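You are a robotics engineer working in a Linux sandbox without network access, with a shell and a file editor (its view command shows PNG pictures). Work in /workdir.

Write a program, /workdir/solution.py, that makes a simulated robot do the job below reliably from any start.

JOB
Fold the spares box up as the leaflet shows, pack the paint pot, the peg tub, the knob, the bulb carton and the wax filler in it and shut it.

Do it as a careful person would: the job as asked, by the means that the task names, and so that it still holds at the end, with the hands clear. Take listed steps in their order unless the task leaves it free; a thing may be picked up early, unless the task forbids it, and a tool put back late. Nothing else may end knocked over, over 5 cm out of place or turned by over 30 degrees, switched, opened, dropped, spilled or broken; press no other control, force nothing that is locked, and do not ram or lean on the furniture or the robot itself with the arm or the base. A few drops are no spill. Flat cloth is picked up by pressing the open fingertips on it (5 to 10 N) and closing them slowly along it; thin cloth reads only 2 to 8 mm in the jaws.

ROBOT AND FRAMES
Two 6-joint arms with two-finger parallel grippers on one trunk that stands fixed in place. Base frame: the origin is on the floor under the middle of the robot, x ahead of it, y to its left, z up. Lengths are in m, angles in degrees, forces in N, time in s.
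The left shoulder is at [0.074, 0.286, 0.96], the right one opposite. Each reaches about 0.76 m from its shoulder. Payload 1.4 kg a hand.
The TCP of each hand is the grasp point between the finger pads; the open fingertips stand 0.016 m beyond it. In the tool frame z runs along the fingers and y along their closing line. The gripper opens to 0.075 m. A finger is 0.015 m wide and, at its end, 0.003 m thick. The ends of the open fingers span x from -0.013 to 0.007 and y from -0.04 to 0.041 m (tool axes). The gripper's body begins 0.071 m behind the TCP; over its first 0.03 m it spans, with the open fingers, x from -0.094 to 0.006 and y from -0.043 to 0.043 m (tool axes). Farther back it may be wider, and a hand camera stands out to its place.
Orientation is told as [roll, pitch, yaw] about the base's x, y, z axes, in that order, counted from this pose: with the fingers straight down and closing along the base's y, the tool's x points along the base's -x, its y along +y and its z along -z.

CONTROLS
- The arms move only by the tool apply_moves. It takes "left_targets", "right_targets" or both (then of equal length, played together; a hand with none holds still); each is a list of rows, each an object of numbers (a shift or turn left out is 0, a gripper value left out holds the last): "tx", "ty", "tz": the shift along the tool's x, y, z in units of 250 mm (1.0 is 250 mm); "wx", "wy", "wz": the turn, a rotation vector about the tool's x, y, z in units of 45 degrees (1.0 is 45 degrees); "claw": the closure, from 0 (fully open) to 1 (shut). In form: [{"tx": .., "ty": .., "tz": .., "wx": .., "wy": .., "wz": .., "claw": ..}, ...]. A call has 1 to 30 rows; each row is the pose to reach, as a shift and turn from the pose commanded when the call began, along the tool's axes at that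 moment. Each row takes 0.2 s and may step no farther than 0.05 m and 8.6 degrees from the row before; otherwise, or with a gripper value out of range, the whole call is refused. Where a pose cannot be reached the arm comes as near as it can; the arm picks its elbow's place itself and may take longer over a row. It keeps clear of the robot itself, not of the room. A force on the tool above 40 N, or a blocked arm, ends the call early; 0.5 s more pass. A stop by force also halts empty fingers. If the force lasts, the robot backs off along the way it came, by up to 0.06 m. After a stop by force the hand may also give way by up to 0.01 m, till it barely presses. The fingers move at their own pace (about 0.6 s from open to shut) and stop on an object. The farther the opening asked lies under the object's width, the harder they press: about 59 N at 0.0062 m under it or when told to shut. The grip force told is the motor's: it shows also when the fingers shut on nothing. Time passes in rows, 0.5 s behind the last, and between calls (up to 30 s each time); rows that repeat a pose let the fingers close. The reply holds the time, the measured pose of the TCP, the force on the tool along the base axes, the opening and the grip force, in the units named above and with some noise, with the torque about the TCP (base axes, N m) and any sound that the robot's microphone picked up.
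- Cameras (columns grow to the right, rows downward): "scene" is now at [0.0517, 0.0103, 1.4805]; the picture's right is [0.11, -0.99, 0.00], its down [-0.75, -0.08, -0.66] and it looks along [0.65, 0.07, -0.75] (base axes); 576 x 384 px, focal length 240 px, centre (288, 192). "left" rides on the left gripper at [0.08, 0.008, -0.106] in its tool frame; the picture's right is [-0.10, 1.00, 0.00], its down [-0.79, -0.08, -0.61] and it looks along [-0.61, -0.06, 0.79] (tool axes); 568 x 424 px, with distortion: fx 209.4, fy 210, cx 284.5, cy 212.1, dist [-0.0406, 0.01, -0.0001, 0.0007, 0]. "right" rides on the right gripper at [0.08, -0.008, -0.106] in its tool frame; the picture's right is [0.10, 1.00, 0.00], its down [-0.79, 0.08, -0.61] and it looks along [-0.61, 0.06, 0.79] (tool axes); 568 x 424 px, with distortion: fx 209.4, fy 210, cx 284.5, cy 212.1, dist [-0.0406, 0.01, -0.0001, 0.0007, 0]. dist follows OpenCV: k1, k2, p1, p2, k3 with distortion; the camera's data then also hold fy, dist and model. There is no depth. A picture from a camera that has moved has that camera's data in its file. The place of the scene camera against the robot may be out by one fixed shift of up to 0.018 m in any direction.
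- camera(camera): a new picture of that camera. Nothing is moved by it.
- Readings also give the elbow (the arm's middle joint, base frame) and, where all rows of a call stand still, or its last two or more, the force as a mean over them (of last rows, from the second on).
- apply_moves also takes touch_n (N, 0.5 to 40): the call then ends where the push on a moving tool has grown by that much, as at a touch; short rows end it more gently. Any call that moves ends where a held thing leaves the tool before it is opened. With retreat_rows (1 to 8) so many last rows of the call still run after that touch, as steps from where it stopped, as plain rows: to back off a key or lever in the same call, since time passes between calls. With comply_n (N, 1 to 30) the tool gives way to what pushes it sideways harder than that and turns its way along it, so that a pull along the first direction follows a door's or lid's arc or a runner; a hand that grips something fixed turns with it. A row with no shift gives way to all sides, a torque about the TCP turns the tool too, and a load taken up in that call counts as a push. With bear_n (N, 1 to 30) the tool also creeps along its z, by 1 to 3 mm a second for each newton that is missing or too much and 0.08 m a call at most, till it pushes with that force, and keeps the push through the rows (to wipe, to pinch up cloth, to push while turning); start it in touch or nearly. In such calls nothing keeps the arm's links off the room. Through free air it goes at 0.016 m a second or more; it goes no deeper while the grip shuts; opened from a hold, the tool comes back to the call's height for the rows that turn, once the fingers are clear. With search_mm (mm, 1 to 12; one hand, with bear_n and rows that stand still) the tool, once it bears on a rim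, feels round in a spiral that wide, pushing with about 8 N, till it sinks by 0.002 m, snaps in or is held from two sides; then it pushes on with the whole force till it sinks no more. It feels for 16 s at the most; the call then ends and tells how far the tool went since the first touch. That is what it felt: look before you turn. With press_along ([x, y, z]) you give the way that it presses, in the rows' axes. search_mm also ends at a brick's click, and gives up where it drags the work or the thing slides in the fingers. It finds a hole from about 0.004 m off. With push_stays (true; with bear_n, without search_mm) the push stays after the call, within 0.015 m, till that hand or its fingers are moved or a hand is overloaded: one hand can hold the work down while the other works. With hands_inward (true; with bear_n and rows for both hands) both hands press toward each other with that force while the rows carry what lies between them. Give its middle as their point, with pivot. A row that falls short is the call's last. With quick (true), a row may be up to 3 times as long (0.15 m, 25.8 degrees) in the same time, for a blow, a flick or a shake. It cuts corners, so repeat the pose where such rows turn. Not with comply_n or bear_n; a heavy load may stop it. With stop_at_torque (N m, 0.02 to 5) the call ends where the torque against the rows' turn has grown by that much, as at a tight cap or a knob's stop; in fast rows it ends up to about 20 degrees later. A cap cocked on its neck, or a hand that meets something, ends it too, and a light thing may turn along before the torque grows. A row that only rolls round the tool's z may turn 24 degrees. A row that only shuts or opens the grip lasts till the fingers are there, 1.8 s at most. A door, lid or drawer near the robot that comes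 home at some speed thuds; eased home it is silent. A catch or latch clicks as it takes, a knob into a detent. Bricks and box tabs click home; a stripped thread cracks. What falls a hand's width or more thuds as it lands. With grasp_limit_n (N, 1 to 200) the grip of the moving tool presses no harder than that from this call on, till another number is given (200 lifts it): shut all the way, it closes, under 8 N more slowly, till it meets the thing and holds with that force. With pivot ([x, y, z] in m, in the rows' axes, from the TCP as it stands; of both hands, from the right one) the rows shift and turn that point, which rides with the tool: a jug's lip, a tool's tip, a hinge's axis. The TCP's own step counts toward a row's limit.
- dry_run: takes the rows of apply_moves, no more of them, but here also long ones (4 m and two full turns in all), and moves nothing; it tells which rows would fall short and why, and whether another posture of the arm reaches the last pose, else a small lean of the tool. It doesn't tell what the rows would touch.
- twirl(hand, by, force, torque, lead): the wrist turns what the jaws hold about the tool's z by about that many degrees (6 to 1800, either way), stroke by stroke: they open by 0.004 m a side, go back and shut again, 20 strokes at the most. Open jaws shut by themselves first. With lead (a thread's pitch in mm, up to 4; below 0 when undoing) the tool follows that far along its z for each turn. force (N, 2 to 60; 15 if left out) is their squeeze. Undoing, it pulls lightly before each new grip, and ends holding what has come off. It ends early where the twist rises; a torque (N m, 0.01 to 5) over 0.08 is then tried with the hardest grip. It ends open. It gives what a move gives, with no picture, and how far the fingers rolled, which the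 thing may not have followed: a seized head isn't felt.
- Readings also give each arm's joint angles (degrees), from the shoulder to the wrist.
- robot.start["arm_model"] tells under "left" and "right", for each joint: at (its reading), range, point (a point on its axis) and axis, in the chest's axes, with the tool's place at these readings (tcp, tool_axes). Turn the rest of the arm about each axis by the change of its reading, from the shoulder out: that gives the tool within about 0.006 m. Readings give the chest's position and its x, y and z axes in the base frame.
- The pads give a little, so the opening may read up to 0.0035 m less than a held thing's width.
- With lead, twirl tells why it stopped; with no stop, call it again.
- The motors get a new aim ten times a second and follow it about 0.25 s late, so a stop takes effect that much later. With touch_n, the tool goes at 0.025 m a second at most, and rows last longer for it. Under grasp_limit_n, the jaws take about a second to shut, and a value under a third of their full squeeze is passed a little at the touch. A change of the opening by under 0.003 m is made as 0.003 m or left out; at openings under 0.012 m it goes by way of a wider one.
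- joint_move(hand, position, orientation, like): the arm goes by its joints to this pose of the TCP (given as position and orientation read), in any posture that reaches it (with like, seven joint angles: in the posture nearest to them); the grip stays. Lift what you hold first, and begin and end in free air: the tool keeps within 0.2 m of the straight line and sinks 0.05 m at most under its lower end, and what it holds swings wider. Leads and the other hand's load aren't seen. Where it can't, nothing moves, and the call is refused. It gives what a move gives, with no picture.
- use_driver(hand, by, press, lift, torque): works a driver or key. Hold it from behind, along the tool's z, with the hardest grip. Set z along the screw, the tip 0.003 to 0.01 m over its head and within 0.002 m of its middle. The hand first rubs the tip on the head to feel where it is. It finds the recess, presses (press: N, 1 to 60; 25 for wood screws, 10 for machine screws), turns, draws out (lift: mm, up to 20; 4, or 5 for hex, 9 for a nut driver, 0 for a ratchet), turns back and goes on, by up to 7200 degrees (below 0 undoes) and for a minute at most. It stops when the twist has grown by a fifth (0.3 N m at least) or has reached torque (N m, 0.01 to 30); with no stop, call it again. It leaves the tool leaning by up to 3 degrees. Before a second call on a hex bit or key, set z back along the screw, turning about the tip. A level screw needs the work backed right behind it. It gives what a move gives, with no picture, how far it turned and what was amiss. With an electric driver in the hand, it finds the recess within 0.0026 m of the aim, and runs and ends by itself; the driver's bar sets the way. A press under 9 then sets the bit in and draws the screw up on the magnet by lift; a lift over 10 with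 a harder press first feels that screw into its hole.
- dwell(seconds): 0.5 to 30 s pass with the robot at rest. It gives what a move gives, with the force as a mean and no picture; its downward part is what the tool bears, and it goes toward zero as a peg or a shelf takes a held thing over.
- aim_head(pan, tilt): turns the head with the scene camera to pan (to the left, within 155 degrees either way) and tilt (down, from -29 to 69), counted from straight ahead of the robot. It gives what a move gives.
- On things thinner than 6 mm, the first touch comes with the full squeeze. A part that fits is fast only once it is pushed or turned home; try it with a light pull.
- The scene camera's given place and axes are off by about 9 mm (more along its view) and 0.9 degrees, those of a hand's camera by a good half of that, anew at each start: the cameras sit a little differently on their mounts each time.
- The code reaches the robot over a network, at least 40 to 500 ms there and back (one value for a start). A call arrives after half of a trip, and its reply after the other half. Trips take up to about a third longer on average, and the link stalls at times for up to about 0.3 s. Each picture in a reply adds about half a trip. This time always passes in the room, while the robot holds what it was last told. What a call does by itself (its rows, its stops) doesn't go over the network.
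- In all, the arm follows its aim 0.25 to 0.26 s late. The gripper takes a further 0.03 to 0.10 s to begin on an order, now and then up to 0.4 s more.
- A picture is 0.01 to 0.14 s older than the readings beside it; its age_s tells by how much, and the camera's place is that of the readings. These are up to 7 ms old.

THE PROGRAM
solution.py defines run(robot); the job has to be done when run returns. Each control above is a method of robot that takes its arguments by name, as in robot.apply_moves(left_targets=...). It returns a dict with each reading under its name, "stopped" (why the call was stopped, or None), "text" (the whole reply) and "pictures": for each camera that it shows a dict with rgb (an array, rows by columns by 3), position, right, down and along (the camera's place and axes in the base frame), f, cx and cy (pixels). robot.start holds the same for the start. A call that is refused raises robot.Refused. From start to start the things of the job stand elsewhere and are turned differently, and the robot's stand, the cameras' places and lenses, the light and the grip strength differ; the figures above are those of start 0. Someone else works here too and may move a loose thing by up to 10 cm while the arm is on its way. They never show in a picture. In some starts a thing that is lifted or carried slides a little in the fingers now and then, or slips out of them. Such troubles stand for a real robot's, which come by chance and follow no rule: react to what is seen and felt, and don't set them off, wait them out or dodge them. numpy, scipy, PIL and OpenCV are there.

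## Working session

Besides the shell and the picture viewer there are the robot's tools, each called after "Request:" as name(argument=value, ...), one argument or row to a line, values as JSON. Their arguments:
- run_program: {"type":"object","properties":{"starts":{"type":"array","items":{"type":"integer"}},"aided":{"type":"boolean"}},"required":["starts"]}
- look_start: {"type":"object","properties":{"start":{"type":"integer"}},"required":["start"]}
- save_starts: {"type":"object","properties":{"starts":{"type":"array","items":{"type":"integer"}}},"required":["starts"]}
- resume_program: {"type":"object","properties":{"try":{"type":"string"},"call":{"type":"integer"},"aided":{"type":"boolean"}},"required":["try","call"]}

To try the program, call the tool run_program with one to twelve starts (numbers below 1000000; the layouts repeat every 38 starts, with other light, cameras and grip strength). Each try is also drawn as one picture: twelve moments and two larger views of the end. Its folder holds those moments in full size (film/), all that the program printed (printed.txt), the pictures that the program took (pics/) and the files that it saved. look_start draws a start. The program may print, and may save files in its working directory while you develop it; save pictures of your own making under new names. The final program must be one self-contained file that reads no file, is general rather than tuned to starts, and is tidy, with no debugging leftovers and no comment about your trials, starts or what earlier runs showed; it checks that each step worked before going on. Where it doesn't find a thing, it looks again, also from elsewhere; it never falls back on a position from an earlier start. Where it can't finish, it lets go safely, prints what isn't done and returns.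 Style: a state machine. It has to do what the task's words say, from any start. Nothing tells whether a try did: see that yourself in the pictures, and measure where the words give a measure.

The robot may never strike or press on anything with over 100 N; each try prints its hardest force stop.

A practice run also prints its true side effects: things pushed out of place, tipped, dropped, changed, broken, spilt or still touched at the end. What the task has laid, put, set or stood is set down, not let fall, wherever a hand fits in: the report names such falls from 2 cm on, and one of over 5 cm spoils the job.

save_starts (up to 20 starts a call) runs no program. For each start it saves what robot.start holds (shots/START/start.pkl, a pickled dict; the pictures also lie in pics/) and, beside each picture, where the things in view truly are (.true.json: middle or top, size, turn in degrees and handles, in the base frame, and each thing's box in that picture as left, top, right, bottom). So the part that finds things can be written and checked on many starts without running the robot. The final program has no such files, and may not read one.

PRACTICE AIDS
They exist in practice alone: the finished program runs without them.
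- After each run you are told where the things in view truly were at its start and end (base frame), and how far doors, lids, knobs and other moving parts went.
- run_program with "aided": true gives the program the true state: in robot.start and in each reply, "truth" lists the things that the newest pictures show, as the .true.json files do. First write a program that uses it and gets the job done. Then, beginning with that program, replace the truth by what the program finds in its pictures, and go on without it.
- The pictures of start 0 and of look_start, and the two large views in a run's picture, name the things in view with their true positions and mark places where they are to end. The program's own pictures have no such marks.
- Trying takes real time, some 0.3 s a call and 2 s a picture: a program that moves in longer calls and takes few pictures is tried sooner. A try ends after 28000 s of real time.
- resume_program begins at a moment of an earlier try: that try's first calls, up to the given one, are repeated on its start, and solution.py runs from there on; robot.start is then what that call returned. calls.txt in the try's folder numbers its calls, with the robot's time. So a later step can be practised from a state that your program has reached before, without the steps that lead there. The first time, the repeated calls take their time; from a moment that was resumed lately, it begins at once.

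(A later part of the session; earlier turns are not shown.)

```bash
cd /workdir && cat src/4_rig.py src/5_plan.py
```

```text
# ---------------------------------------------------------------------------------------------
# The robot: moves and pictures in the work frame
# ---------------------------------------------------------------------------------------------

ROW_TURN = 7.5
HEAD = dict(pan=0, tilt=62)
OPEN_TIPS = np.array([[0.005, -0.0395, -0.001], [0.005, 0.0395, -0.001]])


def told_pose(data):
    """The pose that a picture's own data give for its camera."""
    pose = shift(*np.subtract(data['position'], TABLE_GUESS * Z))
    axes = np.array([data['right'], data['down'], data['along']]).T
    pose[:3, :3] = Rotation.from_matrix(axes).as_matrix()
    return pose


def between(start, end, fraction):
    change = vector_from(inv(start) @ end)
    return start @ pose_from(change * fraction)


def rows_needed(start, end, step):
    change = vector_from(inv(start) @ end)
    return max(1, int(np.ceil(max(norm(change[:3]) / step, np.degrees(norm(change[3:])) / ROW_TURN))))


class Rig:
    """Moves the hands to where they should truly be, and takes pictures with true poses."""

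    def __init__(self, robot):
        self.robot = robot
        self.reading = robot.start
        self.arms = {side: Arm(side) for side in (LEFT, RIGHT)}
        self.commanded = {side: self.read_pose(side) for side in self.arms}
        self.camera_seats = {side: inv(self.read_pose(side)) @ told_pose(robot.start['pictures'][arm.name])
                             for side, arm in self.arms.items()}
        self.scene_error = np.eye(4)
        self.colours = {}
        self.sounds = ''

    def note(self, reply):
        self.reading = reply
        self.sounds += reply['text'].partition('heard:')[2].partition('\n')[0]

    def read_pose(self, side):
        name = self.arms[side].name
        attitude = np.eye(4)
        attitude[:3, :3] = Rotation.from_euler('xyz', self.reading[f'{name}_orientation'], True).as_matrix()
        place = np.subtract(self.reading[f'{name}_position'], TABLE_GUESS * Z)
        return shift(*place) @ attitude @ DOWN @ TIP_FROM_TCP

    def joints(self, side):
        return self.arms[side].solve(self.read_pose(side))[0]

    def pose(self, side):
        return self.arms[side].true_pose(self.joints(side))

    def aim(self, side):
        """Where the hand has been told to be; it lies beyond whatever the hand presses on."""
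        arm = self.arms[side]
        return arm.true_pose(arm.solve(self.commanded[side])[0])

    def gap(self, side):
        return self.reading[f'{self.arms[side].name}_finger_gap']

    def grip_force(self, side):
        return self.reading[f'{self.arms[side].name}_grip_force']

    def resync(self, side, share=1.0):
        """Take the measured pose for the commanded one, where that is no longer known."""
        self.commanded[side] = between(self.commanded[side], self.read_pose(side), share)

    def rows(self, side, poses, gap):
        origin, rows = inv(self.commanded[side] @ inv(TIP_FROM_TCP)), []
        for pose in poses:
            change = vector_from(origin @ pose @ inv(TIP_FROM_TCP)) / np.repeat([0.25, np.pi / 4], 3)
            rows.append(dict(zip(('tx', 'ty', 'tz', 'wx', 'wy', 'wz'), change.tolist())))
            if gap is not None:
                rows[-1]['claw'] = float(np.clip(1 - gap / FULL_GAP, 0, 1))
        return rows

    def send(self, paths, gap=None, **options):
        """Play poses, given as readings, by one hand or both. Returns why they were stopped."""
        for first in range(0, max(map(len, paths.values())), 30):
            parts = {side: poses[first:first + 30] for side, poses in paths.items()}
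            targets = {f'{SIDE_NAME[side]}_targets': self.rows(side, poses, gap)
                       for side, poses in parts.items()}
            try:
                self.note(self.robot.apply_moves(**targets, **options))
            except self.robot.Refused as refusal:
                raise Setback(f'a move was refused: {refusal}') from None
            stopped = self.reading['stopped']
            if not stopped and 'out of reach' in self.reading['text']:
                stopped = 'out of reach'
            self.commanded |= {side: poses[-1] for side, poses in parts.items()}
            if stopped:
                for side, name in SIDE_NAME.items():
                    if side in parts or f'{name} hand' in stopped:
                        self.resync(side)
                return stopped
        return None

    def move(self, side, poses, gap=None, step=0.02):
        """Move the fingertips through these poses along straight lines."""
        self.move_together({side: poses}, gap, step)

    def move_together(self, paths, gap=None, step=0.02):
        dense = {side: [self.aim(side)] for side in paths}
        for poses in zip(*paths.values()):
            legs = [(rows, rows[-1], pose) for rows, pose in zip(dense.values(), poses)]
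            count = max(rows_needed(start, end, step) for _, start, end in legs)
            for rows, start, end in legs:
                rows += [between(start, end, (k + 1) / count) for k in range(count)]
        for side, rows in dense.items():
            arm = self.arms[side]
            dense[side] = arm.links(np.array([arm.nearest_joints(row) for row in rows[1:]]))[-1]
        stopped = self.send(dense, gap)
        if stopped and not ('held thing' in stopped and gap is not None):
            raise Setback(f'a move was stopped: {stopped}')
        if stopped:  # the robot takes card that yields between moving jaws for a lost load
            self.move_together({side: poses[-1:] for side, poses in paths.items()}, gap, step)

    def swing(self, side, route, gap=None):
        """Move through a list of joint angles, evenly in the joints."""
        arm, dense = self.arms[side], []
        for start, end in zip([arm.solve(self.commanded[side])[0]] + route[:-1], route):
            fine = arm.links(np.linspace(start, end, 11))[-1]
            changes = np.array([vector_from(change) for change in inv(fine[:-1]) @ fine[1:]])
            count = 10 * max(norm(changes[:, :3], axis=1).max() / 0.04,
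                             np.degrees(norm(changes[:, 3:], axis=1).max()) / ROW_TURN)
            dense += list(np.linspace(start, end, int(count) + 2)[1:])
        stopped = self.send({side: arm.links(np.array(dense + dense[-1:]))[-1]}, gap)
        if stopped:
            raise Setback(f'the {arm.name} arm was stopped: {stopped}')
        self.resync(side, 0.3)

    def jaws(self, side, gap, force=200):
        self.send({side: [self.commanded[side]]}, gap, grasp_limit_n=force)
        return self.gap(side)

    def wait(self, seconds):
        self.note(self.robot.dwell(seconds=seconds))

    def camera_pose(self, side, joints):
        arm = self.arms[side]
        return arm.true_pose(joints) @ self.camera_seats[side] @ arm.mount

    def picture(self, side=None):
        """A picture from a hand's camera, or from the scene camera."""
        name = self.arms[side].name if side else 'scene'
        data = self.robot.camera(camera=name)['pictures'][name]
        if side:
            joints = self.arms[side].solve(told_pose(data) @ inv(self.camera_seats[side]))[0]
            picture = Picture(data, self.camera_pose(side, joints), joints)
            for way in (1, -1):
                finger = (FINGER_HULL + Y * self.gap(side) / 2) * [1, way, 1]
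                picture.fingers |= picture.silhouette(carry(self.arms[side].true_pose(joints), finger))
        else:
            picture = Picture(data, told_pose(data) @ self.scene_error)
        return picture.set_colours(self.colours[side]) if side in self.colours else picture


# ---------------------------------------------------------------------------------------------
# Calibration: the flat blank serves as the target
# ---------------------------------------------------------------------------------------------

FIXED_CREASES = [1e-3] * (len(BLANK.names) - 1)


def sight_blank(picture, blank):
    """The camera's pose as the flat blank shows it, and a weight matrix for it; or None."""
    told = picture.pose
    for x, y in itertools.product((0, 0.035, -0.035), repeat=2):
        picture.pose = shift(x, y) @ told
        picture.set_colours(picture.card_colours(blank))
        _, poses, information = fit_box(blank, [picture], np.r_[1e-6, 1e-6, 1e-4, FIXED_CREASES],
                                        [(0.03, 0.08)], (0.04, 0.04, 0.03, 0.02, 0.01, 0.005, 0.003, 0.003))
        found, expected = agreement(blank, [picture], poses).sum(1)
        if found > max(70, 0.8 * expected):
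            spread = inv(information[-6:, -6:]) + np.diag(np.repeat([0.0006, 0.002], 3) ** 2)
            return poses[0], np.linalg.cholesky(inv(spread)).T
    picture.pose = told
    return None


def fingertip_pixels(pictures):
    """Where a hand's open fingertips show: they alone stay dark in all of its pictures."""
    brightness = np.percentile([picture.rgb.mean(2) for picture in pictures], 80, axis=0)
    column, row = np.int32(pictures[0].centre) - [0, 62]
    tips = []
    for left in (column - 95, column):
        patch = cv2.resize(brightness[row:row + 100, left:left + 95].astype(np.float32), None,
                           fx=4, fy=4, interpolation=cv2.INTER_CUBIC)
        dark = patch < (np.percentile(patch[-120:], 10) + np.median(patch[:200])) / 2
        rows, columns = np.nonzero(largest_part(dark))
        end = rows < rows.min() + 10
        tips.append([left + (columns[end].mean() + 0.5) / 4 - 0.5, row + rows.min() / 4 - 0.5])
    return np.array(tips)


def calibrate(rig, sightings, fingertips):
    """Set the arms' errors from sightings (side, picture, pose, weights) and fingertip pixels."""
    def misfit(x):
        stand = pose_from(np.r_[x[:3] * 0.02, 0, 0, x[3] * 0.02])
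        misfits = [x]
        for (side, arm), errors in zip(rig.arms.items(), x[4:].reshape(2, -1)):
            arm.set_errors(ERROR_MEAN + ERROR_SPREAD * errors, stand)
            own = [sighting[1:] for sighting in sightings if sighting[0] == side]
            if not own:
                continue
            pictures, seen, weights = zip(*own)
            seen, told = np.array(seen), rig.camera_pose(side, np.array([p.joints for p in pictures]))
            turns = Rotation.from_matrix(seen[:, :3, :3] @ inv(told[:, :3, :3])).as_rotvec()
            misfits.append(np.einsum('nij,nj->ni', weights, np.c_[(seen - told)[:, :3, 3], turns]).ravel())
            if side in fingertips:
                pixels = pictures[0].project(OPEN_TIPS, rig.camera_seats[side] @ arm.mount)
                misfits.append((pixels - fingertips[side]).ravel() / 0.7)
        return np.concatenate(misfits)

    best = least_squares(misfit, np.zeros(4 + 2 * len(ERROR_MEAN)), loss='soft_l1', f_scale=3,
                         ftol=1e-4).x
    return misfit(best)[len(best):]


# ---------------------------------------------------------------------------------------------
# Planning: where the box has to lie for a step, and how the arms get to their poses
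# ---------------------------------------------------------------------------------------------

AMPLE, ENOUGH, SCANT = 0.028, 0.012, 0.002  # room to spare
PLACES = np.array(list(itertools.product(span(0.27, 0.55, 0.02), span(-0.16, 0.28, 0.02),
                                         span(-48, 104, 8))))
NEARBY = np.array(list(itertools.product(span(-0.02, 0.02, 0.005), span(-0.02, 0.02, 0.005),
                                         span(-8, 8, 2))))


def leaning(side, lean=0.0, pitch=0.0, yaw=0.0):
    """A hand that leans out to one side, its fingers pitched forward, turned about their line."""
    return turn(X, -side * lean) @ turn(Y, -pitch) @ turn(Z, yaw) @ DOWN


def parked_pose(side):
    """Out of the scene camera's view of the table."""
    return shift(0.275, 0.455 * side, 0.315) @ turn(Z, 35 * side) @ leaning(side, pitch=35)


def watching_pose(side):
    """Out of the way, with the hand's camera on the place where the box is worked on."""
    return shift(0.36, 0.03 + 0.27 * side, 0.27) @ turn(Z, -60 * side) @ leaning(side, pitch=25)


def facing_pose(side):
    """Another view of that place, from nearer the robot."""
    return shift(0.34, 0.03 + 0.17 * side, 0.3) @ turn(Z, -25 * side) @ leaning(side, pitch=35)


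def distance_between(places, place):
    change = places - place
    return np.hypot(change[..., 0], change[..., 1]) + 0.003 * abs(change[..., 2])


class Rehearsal:
    """Takes the place of a Performer to note the poses that a step needs, in the box frame."""

    def __init__(self, box):
        self.box = box.changed(pose=np.eye(4))
        self.hands, self.gaps, self.moments = {}, {}, []

    def angle(self, name):
        return self.box.angles[name]

    def expect(self, angles):
        self.box = self.box.changed(angles)

    def move(self, side, poses, gap=None, step=None):
        self.gaps[side] = self.gaps.get(side, FULL_GAP) if gap is None else gap
        self.moments += [(side, pose, self.gaps[side], self.hands.get(-side))
                         for pose in poses[:-1:3] + poses[-1:]]
        self.hands[side] = poses[-1]

    def reach(self, side, pose, gap):
        self.move(side, [pose], gap)

    def leave(self, side):
        self.hands.pop(side, None)

    def tip(self, side):
        return self.hands[side][:3, 3]

    def table_offset(self, side, pose):
        return 0.0

    def jaws(self, side, gap, force=None):
        self.gaps[side] = gap

    def grip(self, side, reads):
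        self.gaps[side] = reads[1]

    def heard(self, sound):
        return True

    def pinch(self, side, gap):
        return True

    def push(self, side, poses, forces, step=None):
        self.move(side, poses)

    def lever(self, side, path, stride, most):
        self.move(side, path[::4] + path[-1:])

    def steer(self, side, path):
        self.move(side, path)

    def press(self, side, pose, force=None):
        self.move(side, [pose])

    def _pass(self, *arguments, **options):
        """What happens without a change of pose needs no rehearsal."""

    look = wait = arrived = _pass
    sink = press


class Planner:
    def __init__(self, rig, room):
        self.arms, self.camera_seats, self.room = rig.arms, rig.camera_seats, room

    def box_room(self, box, poses):
        """How much room the box has, folded as it is, at each of these poses."""
        points = carry(poses, box.changed(pose=np.eye(4)).edges()[0][::4])
        floor = carry(poses, BLANK.corners[0])
        on_table = np.minimum(Room.read(self.room.on_table, points).min(-1) + 0.075,
                              Room.read(self.room.on_table, floor).min(-1) + 0.015)
        return np.minimum(on_table, 1.5 * self.room.clearance(points, np.zeros(points.shape[-2])))

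    def arm_room(self, side, poses, other_poses, hand=hand_balls(0.05)):
        """How much room an arm has at each of these poses, beside the other arm at its own."""
        joints, room = self.arms[side].reach(poses)
        balls = self.arms[side].balls(joints)
        other_balls = self.arms[-side].balls(self.arms[-side].reach(other_poses)[0])
        middles = carry(poses, hand[:, :3])
        over_table = np.where(middles[..., 2] < 0.008, Room.read(self.room.on_table, middles), 1)
        return np.min([room, trunk_clearance(*balls) - 0.004, ball_clearance(*balls, *other_balls),
                       self.room.clearance(middles, hand[:, 3]), over_table.min(-1)], 0)

    def step_room(self, moments, poses, room, least):
        """The least room during a step, for the box at each pose; exact only above `least`."""
        room = np.minimum(room, AMPLE)
        mixed = sorted(enumerate(moments), key=lambda entry: entry[0] % 7)
        for thorough, (_, (side, hand, gap, other)) in itertools.product((False, True), mixed):
            alive = np.flatnonzero(room > least)
            if not len(alive):
                break
            if thorough:
                beside = parked_pose(-side) if other is None else poses[alive] @ other
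                found = self.arm_room(side, poses[alive] @ hand, beside, hand_balls(gap))
            else:
                found = self.arms[side].reach(poses[alive] @ hand)[1]
            room[alive] = np.minimum(room[alive], found)
        return room

    def choose(self, step, styles, box, places):
        """The best of these places and styles for a step: its room, the place and the style."""
        poses = placed(*places.T)
        free = self.box_room(box, poses)
        effort = 0.012 * distance_between(places, place_of(box.pose))
        best = (-0.02, -0.02, places[0], None)
        for ranks in sorted(itertools.product(*(range(len(ways)) for ways in styles.values())), key=sum):
            style = {name: ways[rank] for (name, ways), rank in zip(styles.items(), ranks)}
            cost = effort + 0.0012 * sum(ranks)
            if best[0] + cost.min() < AMPLE:
                rehearsal = Rehearsal(box)
                step(rehearsal, **style)
                room = self.step_room(rehearsal.moments, poses, free, best[0] + cost)
                k = (room - cost).argmax()
                if room[k] - cost[k] > best[0]:
                    best = (room[k] - cost[k], room[k], places[k], style)
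        return best[1:]

    def best_place(self, step, styles, box):
        """Where and how a step is best made: on a coarse grid, then on a fine one round that."""
        room, place, style = self.choose(step, styles, box, PLACES)
        if room < AMPLE - 0.008:
            return self.choose(step, styles, box, place + NEARBY)
        return room, place, style

    def calibration_views(self, side, blank, count=8):
        """Hand poses, as unlike as may be, from which the hand's camera sees most of the blank."""
        arm = self.arms[side]
        x, y, z, lean, pitch, yaw = np.random.default_rng(0).uniform(
            [0.25, -0.15, 0.09, -50, -10, -100], [0.52, 0.28, 0.22, 50, 45, 100], (6000, 6)).T
        poses = np.concatenate([[raised(watching_pose(side), 0.0), shift(0.36, 0.15 * side, 0.28) @ leaning(side, pitch=25)],
                                shift(x, y, z) @ leaning(side, lean, pitch, yaw)])
        marks = carry(blank.pose, np.array(list(itertools.product((-0.17, -0.07, 0.07, 0.26), (-0.12, 0.12), [0]))))
        right, down, along = np.moveaxis(carry(inv(poses @ self.camera_seats[side]), marks), -1, 0)
        seen = ((abs(right) < 1.25 * along) & (abs(down) < 0.95 * along)).sum(-1)
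        good = ((seen >= 7) & (self.arm_room(side, poses, parked_pose(-side)) > 0.035)
                & (carry(poses, HAND_BALLS[:, :3])[..., 2].min(-1) > 0.11))
        good[:2] = True
        poses = poses[good]
        joints, chosen = arm.reach(poses)[0], [1, 0]
        apart = norm((joints[:, None] - joints) * [1.5, 1.5, 1.5, 1, 1, 0.7], axis=-1)
        while len(chosen) < count:
            chosen.append(apart[chosen].min(0).argmax())
        tour = [chosen.pop(0)]
        while chosen:
            tour.append(chosen.pop(apart[tour[-1], chosen].argmin()))
        return poses[tour]

    def slide_path(self, box, goal):
        """Places that lead the box to the goal, well clear of everything on the table."""
        start = place_of(box.pose)
        at_ends = self.box_room(box, placed(*np.array([start, goal]).T))
        vias = PLACES[self.box_room(box, placed(*PLACES.T)) > min(ENOUGH, *at_ends)]
        vias = vias[np.argsort(distance_between(vias, start) + distance_between(vias, goal))]
        rated = []
        for via in [(start + goal) / 2, *vias[::1 + len(vias) // 1500]]:
            path = np.vstack([np.linspace(start, via, 9)[:-1], np.linspace(via, goal, 9)])
            wanted = np.minimum(0.04, np.min([room - 0.006 + 0.15 * distance_between(path, end)
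                                              for room, end in zip(at_ends, (start, goal))], 0))
            short = max(0, (wanted - self.box_room(box, placed(*path.T))).max())
            rated.append((short + 0.02 * distance_between(np.array([start, goal]), via).sum(), path))
            if not short:
                break
        return min(rated, key=lambda entry: entry[0])[1]

    def slide_holds(self, box, path):
        """What leads the box farthest along a path: one hand on a wall, or else both hands on the
        blank's edges. Returns the holds, what the jaws should read, and the path as far as that."""
        options = [({side: hold}, reads) for hold, reads in wall_holds(box) for side in SIDE_NAME] or [
            ({side: pad_on_edge(side, along, pitch, twist=twist) for side in SIDE_NAME}, None)
            for twist, along, pitch in itertools.product((0, -25, 25), (0.04, 0, 0.09, -0.05, -0.1), (15, 30, 0))]
        local, poses, rated = box.changed(pose=np.eye(4)), placed(*path.T), []
        for rank, (holds, reads) in enumerate(options):
            room = np.full(len(path), AMPLE)
            for side, hold in holds.items():
                other = poses @ holds[-side] if -side in holds else parked_pose(-side)
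                for pose in (backed(hold, 0.06), hold if reads else shift(y=side * 0.012) @ hold):
                    room = np.minimum(room, self.arm_room(side, poses @ pose, other, hand_balls(FULL_GAP)))
                room *= local.clearance(carry(hold, HAND_BALLS[:, :3]), HAND_BALLS[:, 3]) > 0.012
            room = np.minimum.accumulate(room)
            count = int((room > SCANT).sum())
            rated.append((count, room[count - 1] - 1e-4 * rank, rank))
        count, _, rank = max(rated)
        if count < 3:
            raise Setback('no hand can slide the box')
        return *options[rank], path[:count]

    def route(self, side, start, goal, other_joints, box, load=np.zeros((0, 4))):
        """Joint angles that lead an arm from start to goal, clear of everything."""
        arm = self.arms[side]
        other = self.arms[-side].balls(other_joints)
        hand = np.vstack([hand_balls(FULL_GAP), load])

        def room(joints):
            balls = arm.balls(joints)
            middles = carry(arm.true_pose(joints), hand[:, :3])
            return np.min([trunk_clearance(*balls), ball_clearance(*balls, *other),
                           self.room.clearance(middles, hand[:, 3]), box.clearance(middles, hand[:, 3]),
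                           (middles[..., 2] - hand[:, 3]).min(-1)], 0)

        def via(pose):
            return np.clip(arm.reach(pose)[0], JOINT_RANGE[0] + 4, JOINT_RANGE[1] - 4)

        ends = [[[]] + [[via(shift(x, 0, z) @ arm.true_pose(end))]
                        for x, z in ((0, 0.05), (0, 0.11), (0.04, 0.17))] for end in (start, goal)]
        middles = [[], [via(raised(watching_pose(side), 0.04))]]
        routes = [first + middle + last + [goal]
                  for first, middle, last in itertools.product(ends[0], middles, ends[1])]
        routes.sort(key=lambda route: abs(np.diff([start] + route, axis=0))[:, :5].sum())
        at_ends, rated = room(np.array([start, goal])), []
        for route in routes:
            joints = np.vstack([np.linspace(a, b, 14) for a, b in zip([start] + route, route)])
            places = arm.links(joints)[-1][:, :3, 3]
            from_ends = norm(places - places[[0, -1], None], axis=-1)
            wanted = np.minimum((at_ends[:, None] - 0.003 + 0.1 * from_ends).min(0), 0.025)
            rated.append((room(joints) - wanted).min())
            if rated[-1] >= 0:
                break
        return routes[int(np.argmax(rated))]
```

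```bash
cd /workdir && cat src/6_folds.py
```

```text
# ---------------------------------------------------------------------------------------------
# The folds. Each is written in the box frame; `do` is a Rehearsal or the Performer.
#
# A fresh crease is stiff and springs flat again unless it is bent past about 30 degrees. After
# that it is soft, and comes back to about two thirds of the fold: so all folds go well past square.
# ---------------------------------------------------------------------------------------------

PIN_Y = SIDE_Y + 0.012
SET_TIME = 7  # seconds for which a fold is held
ONE_CARD, DOUBLE_WALL = (0.001, 0.006), (0.005, 0.013)  # what the jaws read on them

# The flaps that are folded by gripping and twisting: the way up, how far, and a frame on the crease.
Flap = collections.namedtuple('Flap', 'side over crease')
FLAPS = {'left side': Flap(LEFT, 137, shift(0, SIDE_Y, CARD / 2)),
         'right side': Flap(RIGHT, 137, shift(0, -SIDE_Y, CARD / 2)),
         'left lid wing': Flap(LEFT, 148, shift(0.19, WING_Y, CARD / 2)),
         'right lid wing': Flap(RIGHT, 148, shift(0.19, -WING_Y, CARD / 2)),
         'lid flap': Flap(LEFT, 120, shift(FLAP_X, 0, CARD / 2) @ turn(Z, -90))}


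def flap_grip(name, angle, pitch, along=0.0):
    """Fingers on both faces of a flap that stands at this angle."""
    side, _, crease = FLAPS[name]
    return crease @ turn(X, side * angle) @ shift(along, side * 0.019) @ leaning(side, 90, pitch)


def wall_grip(side, angle, pitch):
    return flap_grip(f'{SIDE_NAME[side]} side', angle, pitch)


def front_grip(side, lean, along=0.035):
    """Fingers on both faces of the finished front wall."""
    return shift(-0.0735, side * along, 0.022) @ leaning(side, lean, 0, -90 * side)


def wall_holds(box):
    """Grips on the walls that stand, each with what the jaws should read."""
    holds = [(wall_grip(side, box.angles[f'{name} side'], pitch), ONE_CARD) for pitch in (15, 0, 30, -20)
             for side, name in SIDE_NAME.items() if box.angles[f'{name} side'] > 60]
    if box.angles['inner wall'] > 75:
        holds += [(front_grip(side, lean, 0.0), DOUBLE_WALL) for lean in (0, 20, -20) for side in SIDE_NAME]
    return holds


def tipping_hold(side, wall, slant):
    """A grip on the front wall or on this hand's side wall, and what the jaws should read."""
    if wall == 'front':
        return front_grip(side, slant), DOUBLE_WALL
    return shift(x=0.028) @ wall_grip(side, 89, slant), ONE_CARD


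def nosed_up(angle):
    """The box tipped on its front edge, so that the lid leaves the table."""
    return turn(Y, -angle, (-0.078, 0, 0))


def take(do, side, pose, gap, reads):
    """Come down over a wall, check on the way that the box still lies there, and grip it."""
    do.reach(side, backed(pose, 0.055), gap)
    do.look(side)
    do.move(side, [pose], gap)
    do.grip(side, reads)


def take_side_wall(do, side, pitch):
    take(do, side, wall_grip(side, do.angle(f'{SIDE_NAME[side]} side'), pitch), 0.04, ONE_CARD)


def let_go(do, side, pose, gap=0.025):
    do.jaws(side, gap)
    do.move(side, [backed(pose, 0.055)])
    do.leave(side)


def pin_pose(side, y, pitch):
    return shift(0, y, CARD) @ leaning(side, 20, pitch)


def pin(do, side, pose, force):
    """Hold the card down with closed fingers."""
    do.reach(side, backed(pose, 0.06), 0.0)
    do.look(side)
    do.move(side, [raised(pose, 0.01)])
    do.press(side, pose, force)
    return pose


def unpin(do, side, pose):
    do.move(side, [pose], step=0.008)
    do.move(side, [backed(pose, 0.07)])


def pad_on_edge(side, along, pitch, lean=10, twist=0):
    """Open jaws over one side of the flat blank, the outer finger's pad against its edge."""
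    return (shift(along, side * EDGE_Y) @ turn(Z, twist) @ turn(Y, -pitch) @ leaning(side, lean)
            @ shift(y=-side * FULL_GAP / 2))


def off_edge(side, hold, height):
    return shift(0, side * 0.016, height) @ hold


def meet_edge(do, side, hold, force):
    """Draw a fingertip along the table, up to the blank's edge."""
    do.move(side, [off_edge(side, hold, 0.012)])
    do.press(side, off_edge(side, hold, 0), 3)
    do.push(side, [hold], [[0, -side * force, -3]], 0.008)


def start_side_by_edge(do, side, pitch, along):
    """Pin one side and lift the blank by its other edge, till that side's crease has given."""
    def lift(angles, squeeze):
        cos, sin = cos_sin(angles)
        radius, raising = SIDE_Y + EDGE_Y, np.minimum(angles / 12, 2)
        poses = (shift(0, side * radius * (1 - cos), radius * sin)
                 @ [pad_on_edge(-side, along, pitch + 0.5 * angle, 10 - 0.4 * angle) for angle in angles])
        forces = np.c_[0 * cos, side * (squeeze * cos + raising * sin), raising * cos - squeeze * sin]
        do.push(-side, list(poses), forces, 0.008)
        do.arrived(-side, poses[-1], 0.02)

    hold = pad_on_edge(-side, along, pitch)
    do.reach(-side, off_edge(-side, hold, 0.06), FULL_GAP)
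    pinned = pin(do, side, pin_pose(side, side * PIN_Y, 15), 18)
    meet_edge(do, -side, hold, 8)
    lift(span(0, 48), 8)
    do.wait(2)
    lift(span(40, 2), 6)
    do.move(-side, [off_edge(-side, hold, 0.01), off_edge(-side, hold, 0.06)])
    unpin(do, side, pinned)


def start_side_by_wall(do, side, pitch, along):
    """Pin one side and lift the blank by the opposite wall, till that side's crease has given."""
    def lifted(angle):
        return (turn(X, -side * angle, (0, side * SIDE_Y, CARD / 2)) @ shift(along)
                @ wall_grip(-side, 85 - 0.7 * angle, pitch))

    take(do, -side, shift(along) @ wall_grip(-side, do.angle(f'{SIDE_NAME[-side]} side'), pitch), 0.04, ONE_CARD)
    pinned = pin(do, side, pin_pose(side, side * PIN_Y, 15), 18)
    do.move(-side, [lifted(angle) for angle in span(0, 60)])
    do.wait(2)
    do.move(-side, [lifted(angle) for angle in span(60, 0)])
    let_go(do, -side, lifted(0))
    unpin(do, side, pinned)


def scoop_pose(name, lean, pitch, gap, out, height, along=0.0):
    """Open jaws aslant before a flap, the lower fingertip so far out from the crease."""
    side, _, crease = FLAPS[name]
    pose = crease @ shift(along, side * out, height - CARD / 2) @ leaning(side, lean, pitch)
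    return pose @ shift(y=np.sign(pose[2, 1]) * gap / 2)


def twist_up(do, side, name, grip, first, top):
    """Fold a gripped flap right over, which presses the rest of the box on the table."""
    last = min(88, 0.69 * top)
    do.move(side, [grip(angle) for angle in span(first, top)])
    do.wait(SET_TIME)
    do.move(side, [grip(angle) for angle in span(top, last)])
    do.expect({name: 0.69 * top - 15})
    do.jaws(side, 0.025)
    do.move(side, [raised(grip(last), 0.055)])


def fold_further(do, name, side, pitch):
    """Take a flap that stands already, but not upright enough, and fold it right over."""
    grip, first = partial(flap_grip, name, pitch=pitch), np.clip(do.angle(name) + 10, 55, 90)
    take(do, side, grip(first), 0.05, ONE_CARD)
    twist_up(do, side, name, grip, first, FLAPS[name].over)


def fold_side(do, side, pitch, along, helper_pitch, helper_along):
    name = f'{SIDE_NAME[side]} side'
    scoop = partial(scoop_pose, name, 42, pitch, 0.03, along=along)
    grip = partial(flap_grip, name, pitch=pitch, along=along)
    start = start_side_by_wall if do.angle(f'{SIDE_NAME[-side]} side') > 50 else start_side_by_edge
    start(do, side, helper_pitch, helper_along)
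    do.expect({name: max(18, do.angle(name))})
    do.reach(side, scoop(0.062, 0.05), 0.03)
    pinned = pin(do, -side, shift(helper_along) @ pin_pose(-side, 0.0, helper_pitch + 5), 10)
    do.look(side)
    do.move(side, [scoop(0.06, 0.014)])
    floor = do.table_offset(side, scoop(0.06, 0.003)) + 0.003
    path = ((0.058, 0.002), (0.038, 0.002), (0.028, 0.008), (0.02, 0.022), (0.012, 0.034), (0.006, 0.02))
    do.move(side, [scoop(out, floor + height) for out, height in path], step=0.008)
    do.move(side, [grip(48)])
    do.grip(side, ONE_CARD)
    unpin(do, -side, pinned)
    do.leave(-side)
    twist_up(do, side, name, grip, 48, FLAPS[name].over)


def fold_ear(do, side, end, askew, pitch, helper_pitch):
    """Twist an ear in while the other hand holds the opposite wall. The jaws start askew to it."""
    name, wall = f'{SIDE_NAME[side]} {end} ear', f'{SIDE_NAME[side]} side'
    way = -1 if end == 'front' else 1

    def grip(wall_angle, angle, jaw_angle):
        panel = Box(np.eye(4), {wall: wall_angle, name: angle}).frame(name)
        askew_by = turn(Y, -way * (jaw_angle - angle))
        return (panel @ shift(way * (EAR_X + 0.022), side * 0.13, CARD / 2) @ askew_by
                @ turn(X, -90 * side) @ turn(Z, 90 - 90 * way) @ leaning(side, 0, pitch))

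    take_side_wall(do, -side, helper_pitch)
    first = do.angle(name)
    jaws = max(askew, first)
    do.reach(side, backed(grip(do.angle(wall), first, jaws), 0.05), 0.07)
    do.look(side)
    do.move(side, [grip(do.angle(wall), first, jaws)])
    do.move(side, [grip(77, first + (jaws - first) / 3, jaws)], 0.0)
    do.grip(side, ONE_CARD)
    do.move(side, [grip(76, angle, angle) for angle in span(jaws, 140)])
    do.wait(SET_TIME)
    do.move(side, [grip(76, angle, angle) for angle in span(140, 85)])
    do.expect({name: 80})
    let_go(do, side, grip(76, 85, 85))
    let_go(do, -side, wall_grip(-side, do.angle(f'{SIDE_NAME[-side]} side'), helper_pitch))


def raise_front_wall(do, side, slide, pitch):
    """Stand the box on its nose: the table then folds the front wall up."""
    def tipped(angle):
        nose = shift(slide * angle / 85, 0, -0.004 * min(1, angle / 10))
        wall = upright + (89 - upright) * min(1, angle / 20)
        return nose @ turn(Y, -angle, (-WALL_X, 0, CARD / 2)) @ shift(x=0.01) @ wall_grip(side, wall, pitch)

    upright = do.angle(f'{SIDE_NAME[side]} side')
    take(do, side, tipped(0), 0.04, ONE_CARD)
    do.move(side, [tipped(angle) for angle in span(0, 85)])
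    do.wait(SET_TIME)
    do.move(side, [tipped(angle) for angle in span(85, 0)])
    do.expect({'front wall': 40})
    let_go(do, side, tipped(0))


def roll_front_wall(do, side, lean, helper_pitch):
    """Push the front flap up and over the ears with the back of a finger, then pinch it home."""
    def inner_tip(x, z, gap):
        pose = shift(x, side * 0.03, z) @ leaning(side, lean, 0, -90 * side)
        return pose @ shift(y=-np.sign(pose[0, 1]) * gap / 2)

    def behind_edge(angle):
        cos, sin = cos_sin(angle)
        return -WALL_X - 0.1 * cos - 0.004, 0.1 * sin - 0.013

    def over_wall(angle):
        cos, sin = cos_sin(angle)
        return -0.0735 + 0.036 * sin, 0.05 + 0.036 * cos

    take_side_wall(do, -side, helper_pitch)
    do.move(-side, [wall_grip(-side, 90, helper_pitch)])
    first = min(do.angle('front wall'), 60)
    x, z = behind_edge(first)
    do.reach(side, inner_tip(x - 0.018, z + 0.05, 0), 0.0)
    path = [(x - 0.018, z)] + [behind_edge(angle) for angle in span(first, 90, 12)]
    do.move(side, [inner_tip(*at, 0) for at in path + [over_wall(0)]], step=0.012)
    do.lever(side, [inner_tip(*over_wall(angle), 0) for angle in span(-15, 45, 3)], 0.01, 14)
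    do.move(side, [inner_tip(*over_wall(angle), 0.05) for angle in (70, 90)], 0.05, step=0.012)
    do.expect({'front wall': 90, 'wall top': 70, 'inner wall': 30})
    let_go(do, -side, wall_grip(-side, 90, helper_pitch))
    for x, z, gap in ((-0.043, 0.03, 0.05), (-0.05, 0.025, 0.04), (-0.052, 0.01, 0.036),
                      (-0.056, -0.003, 0.029), (-0.06, -0.008, 0.022), (-0.062, 0.017, 0.02)):
        do.move(side, [inner_tip(x, z, gap)], gap, step=0.012)
    click_inner_wall(do, side, lean)


def click_inner_wall(do, side, lean):
    """Pinch the double wall, and let the pads creep down it: they drag the tabs into their slots."""
    low = raised(front_grip(side, lean, 0.03), -0.007)
    do.jaws(side, 0.0)
    for squeeze in (15, 12, 20, 20):
        do.jaws(side, 0.028)
        do.sink(side, low)
        if do.pinch(side, 0.0088):
            do.jaws(side, 0.0, squeeze)
            for force in span(squeeze, 1.65 * squeeze, 3.5):
                do.press(side, low, force)
                if do.heard('click') or do.tip(side)[2] < 0.005:
                    break
            do.move(side, [low], step=0.008)
        if do.heard('click'):
            break
    else:
        raise Setback('the tabs did not click home')
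    do.expect(TRAY)
    let_go(do, side, low, 0.03)


def fold_lid_flap(do, name, pitch, holder, share):
    """One hand tips the box, so that the other gets a finger under a flap of the lid."""
    side = FLAPS[name].side
    scoop, grip = partial(scoop_pose, name, 45, pitch), partial(flap_grip, name, pitch=pitch)
    hold, reads = tipping_hold(-side, *holder)
    do.reach(side, scoop(FULL_GAP, 0.075, 0.06), FULL_GAP)
    take(do, -side, hold, 0.035, reads)
    do.look(side)
    do.move(side, [scoop(FULL_GAP, 0.075, 0.018)])
    do.move(-side, [nosed_up(8.5 if name == 'lid flap' else 11) @ hold])
    do.move(side, [scoop(FULL_GAP, 0.018, 0.018)], step=0.012)
    do.move(-side, [hold])
    do.move(side, [scoop(0.03, out, 0.02) for out in (0.014, 0.006)], 0.03, step=0.008)
    do.move(side, [grip(45)])
    do.grip(side, ONE_CARD)
    let_go(do, -side, hold, 0.03)
    twist_up(do, side, name, grip, 45, 95 + share * (FLAPS[name].over - 95))


def behind_lid(side, angle, x, pitch, y=0.075, off=0.003, crease=0.0):
    """Closed fingers from one side at the outer face of the lid, raised in all by this angle."""
    crease = max(crease, angle - 90)
    lid = Box(np.eye(4), {'back wall': angle - crease, 'lid': crease}).frame('lid')
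    tip = carry(lid, np.array([[x, side * y, -off]]))[0]
    return shift(*tip) @ leaning(side, 48, pitch - min(angle, 110) / 5)


def raise_back_wall(do, side, pitch, lean, along):
    """Tip the box, put closed fingers under the lid close to the back wall, and lever it up."""
    def rod(angle, **place):
        return behind_lid(side, angle, 0.165, pitch, **place)

    hold = front_grip(-side, lean, along)
    do.reach(side, raised(rod(0, y=0.15), 0.07), 0.0)
    take(do, -side, hold, 0.035, DOUBLE_WALL)
    do.look(side)
    do.move(-side, [nosed_up(9) @ hold])
    do.move(side, [rod(0, y=0.15, off=-0.007), rod(0, y=0.085, off=-0.007)], step=0.012)
    do.move(-side, [raised(hold, -0.012)])
    do.lever(side, [rod(angle) for angle in span(6, 87, 2)], 0.015, 12)
    do.wait(SET_TIME)
    do.move(side, [rod(angle, off=0.01) for angle in span(80, 40, 20)] + [rod(35, y=0.17, off=0.02)])
    do.expect({'back wall': 42, 'lid': 2})
    let_go(do, -side, hold, 0.03)


def astride(side, point, gap, lean, pitch=20):
    """Jaws that close along the box's x, with the front fingertip at a point."""
    pose = shift(*point) @ leaning(side, lean, pitch, -90 * side)
    return pose @ shift(y=np.sign(pose[0, 1]) * gap / 2)


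def push_lid(do, side, pitch, last):
    """Push the lid from behind till it has been raised by this angle. Returns the hand's pose."""
    def rod(angle, off=0.003):
        x, y = (np.interp(angle, (70, 115), ends) for ends in ((0.22, 0.225), (0.075, 0.035)))
        return behind_lid(side, angle, x, pitch, y, off, crease)

    first, crease = do.box.raised_lid(), do.angle('lid')
    do.move(side, [rod(first, 0.035)])
    do.lever(side, [rod(angle) for angle in span(min(first, last) - 8, last, 2)], 0.02, 8)
    return rod


def shut_lid(do, side, pitch, lean):
    """Crease the lid while the other hand holds the box, bring it over, and tuck its flap in."""
    def beside_lid():
        return behind_lid(side, do.box.raised_lid(), 0.22, pitch, 0.15, 0.035, do.angle('lid'))

    if do.angle('lid') < 10:
        hold = front_grip(-side, 40, 0.06)
        do.reach(side, beside_lid(), 0.0)
        take(do, -side, hold, 0.035, DOUBLE_WALL)
        do.look(side)
        rod = push_lid(do, side, pitch, 127)
        do.wait(3)
        do.move(side, [rod(angle, 0.012) for angle in span(120, 60, 12)])
        do.expect({'back wall': 48, 'lid': 15})
        do.move(side, [beside_lid()])
        do.move(-side, [hold])
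        let_go(do, -side, hold, 0.03)
    do.reach(side, beside_lid(), 0.0)
    stop = astride(-side, (-0.081, side * 0.03, 0.02), 0, lean, 40)
    do.reach(-side, shift(-0.02, 0, 0.04) @ stop, 0.0)
    do.look(-side)
    do.move(-side, [shift(-0.01) @ stop, stop], step=0.01)
    rod = push_lid(do, side, pitch, 153)
    do.expect({'back wall': 89, 'lid': 64})
    tuck_flap(do, side, lean, stop, rod(153, 0.04))


def tuck_flap(do, side, lean, stop, clear):
    """One finger keeps the lid down and the other bends the flap in behind the front wall, while
    the other hand backs the box up. The flap's spring then holds the lid shut."""
    def jaws_at(x, z, gap=0.038):
        return astride(-side, (x, -side * 0.01, z), gap, lean)

    backing = astride(side, (0.089, side * 0.01, 0.025), 0, 25, 0)
    do.move(-side, [shift(-0.035) @ stop, jaws_at(-0.125, 0.14), jaws_at(-0.075, 0.145)], 0.038)
    do.look(-side)
    do.move(-side, [jaws_at(-0.072, 0.115), jaws_at(-0.073, 0.088)], step=0.01)
    do.move(side, [clear, shift(0.025, 0, 0.07) @ backing, shift(0.02) @ backing])
    do.move(side, [backing], step=0.008)
    do.steer(-side, [jaws_at(*at) for at in ((-0.065, 0.085), (-0.057, 0.081), (-0.057, 0.071),
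                                             (-0.058, 0.061), (-0.059, 0.053))])
    do.move(-side, [jaws_at(-0.075, 0.055), jaws_at(-0.09, 0.052)], step=0.008)
    do.press(-side, jaws_at(-0.09, 0.037), 5)
    do.wait(SET_TIME)
    do.expect(SHUT)
    do.move(side, [shift(0.02) @ backing, shift(0.025, 0, 0.07) @ backing])
    do.move(-side, [jaws_at(-0.09, 0.04), jaws_at(-0.095, 0.11)], step=0.01)


def press_lid(do, side, pitch, lean):
    """Press a lid whose flap is in all the way down."""
    pose = shift(-0.05, side * 0.01, 0.048) @ leaning(side, lean, pitch)
    do.reach(side, raised(pose, 0.07), 0.0)
    do.look(side)
    do.press(side, pose, 6)
    do.wait(SET_TIME)
    do.expect(SHUT)
    do.move(side, [pose, raised(pose, 0.07)], step=0.01)
```

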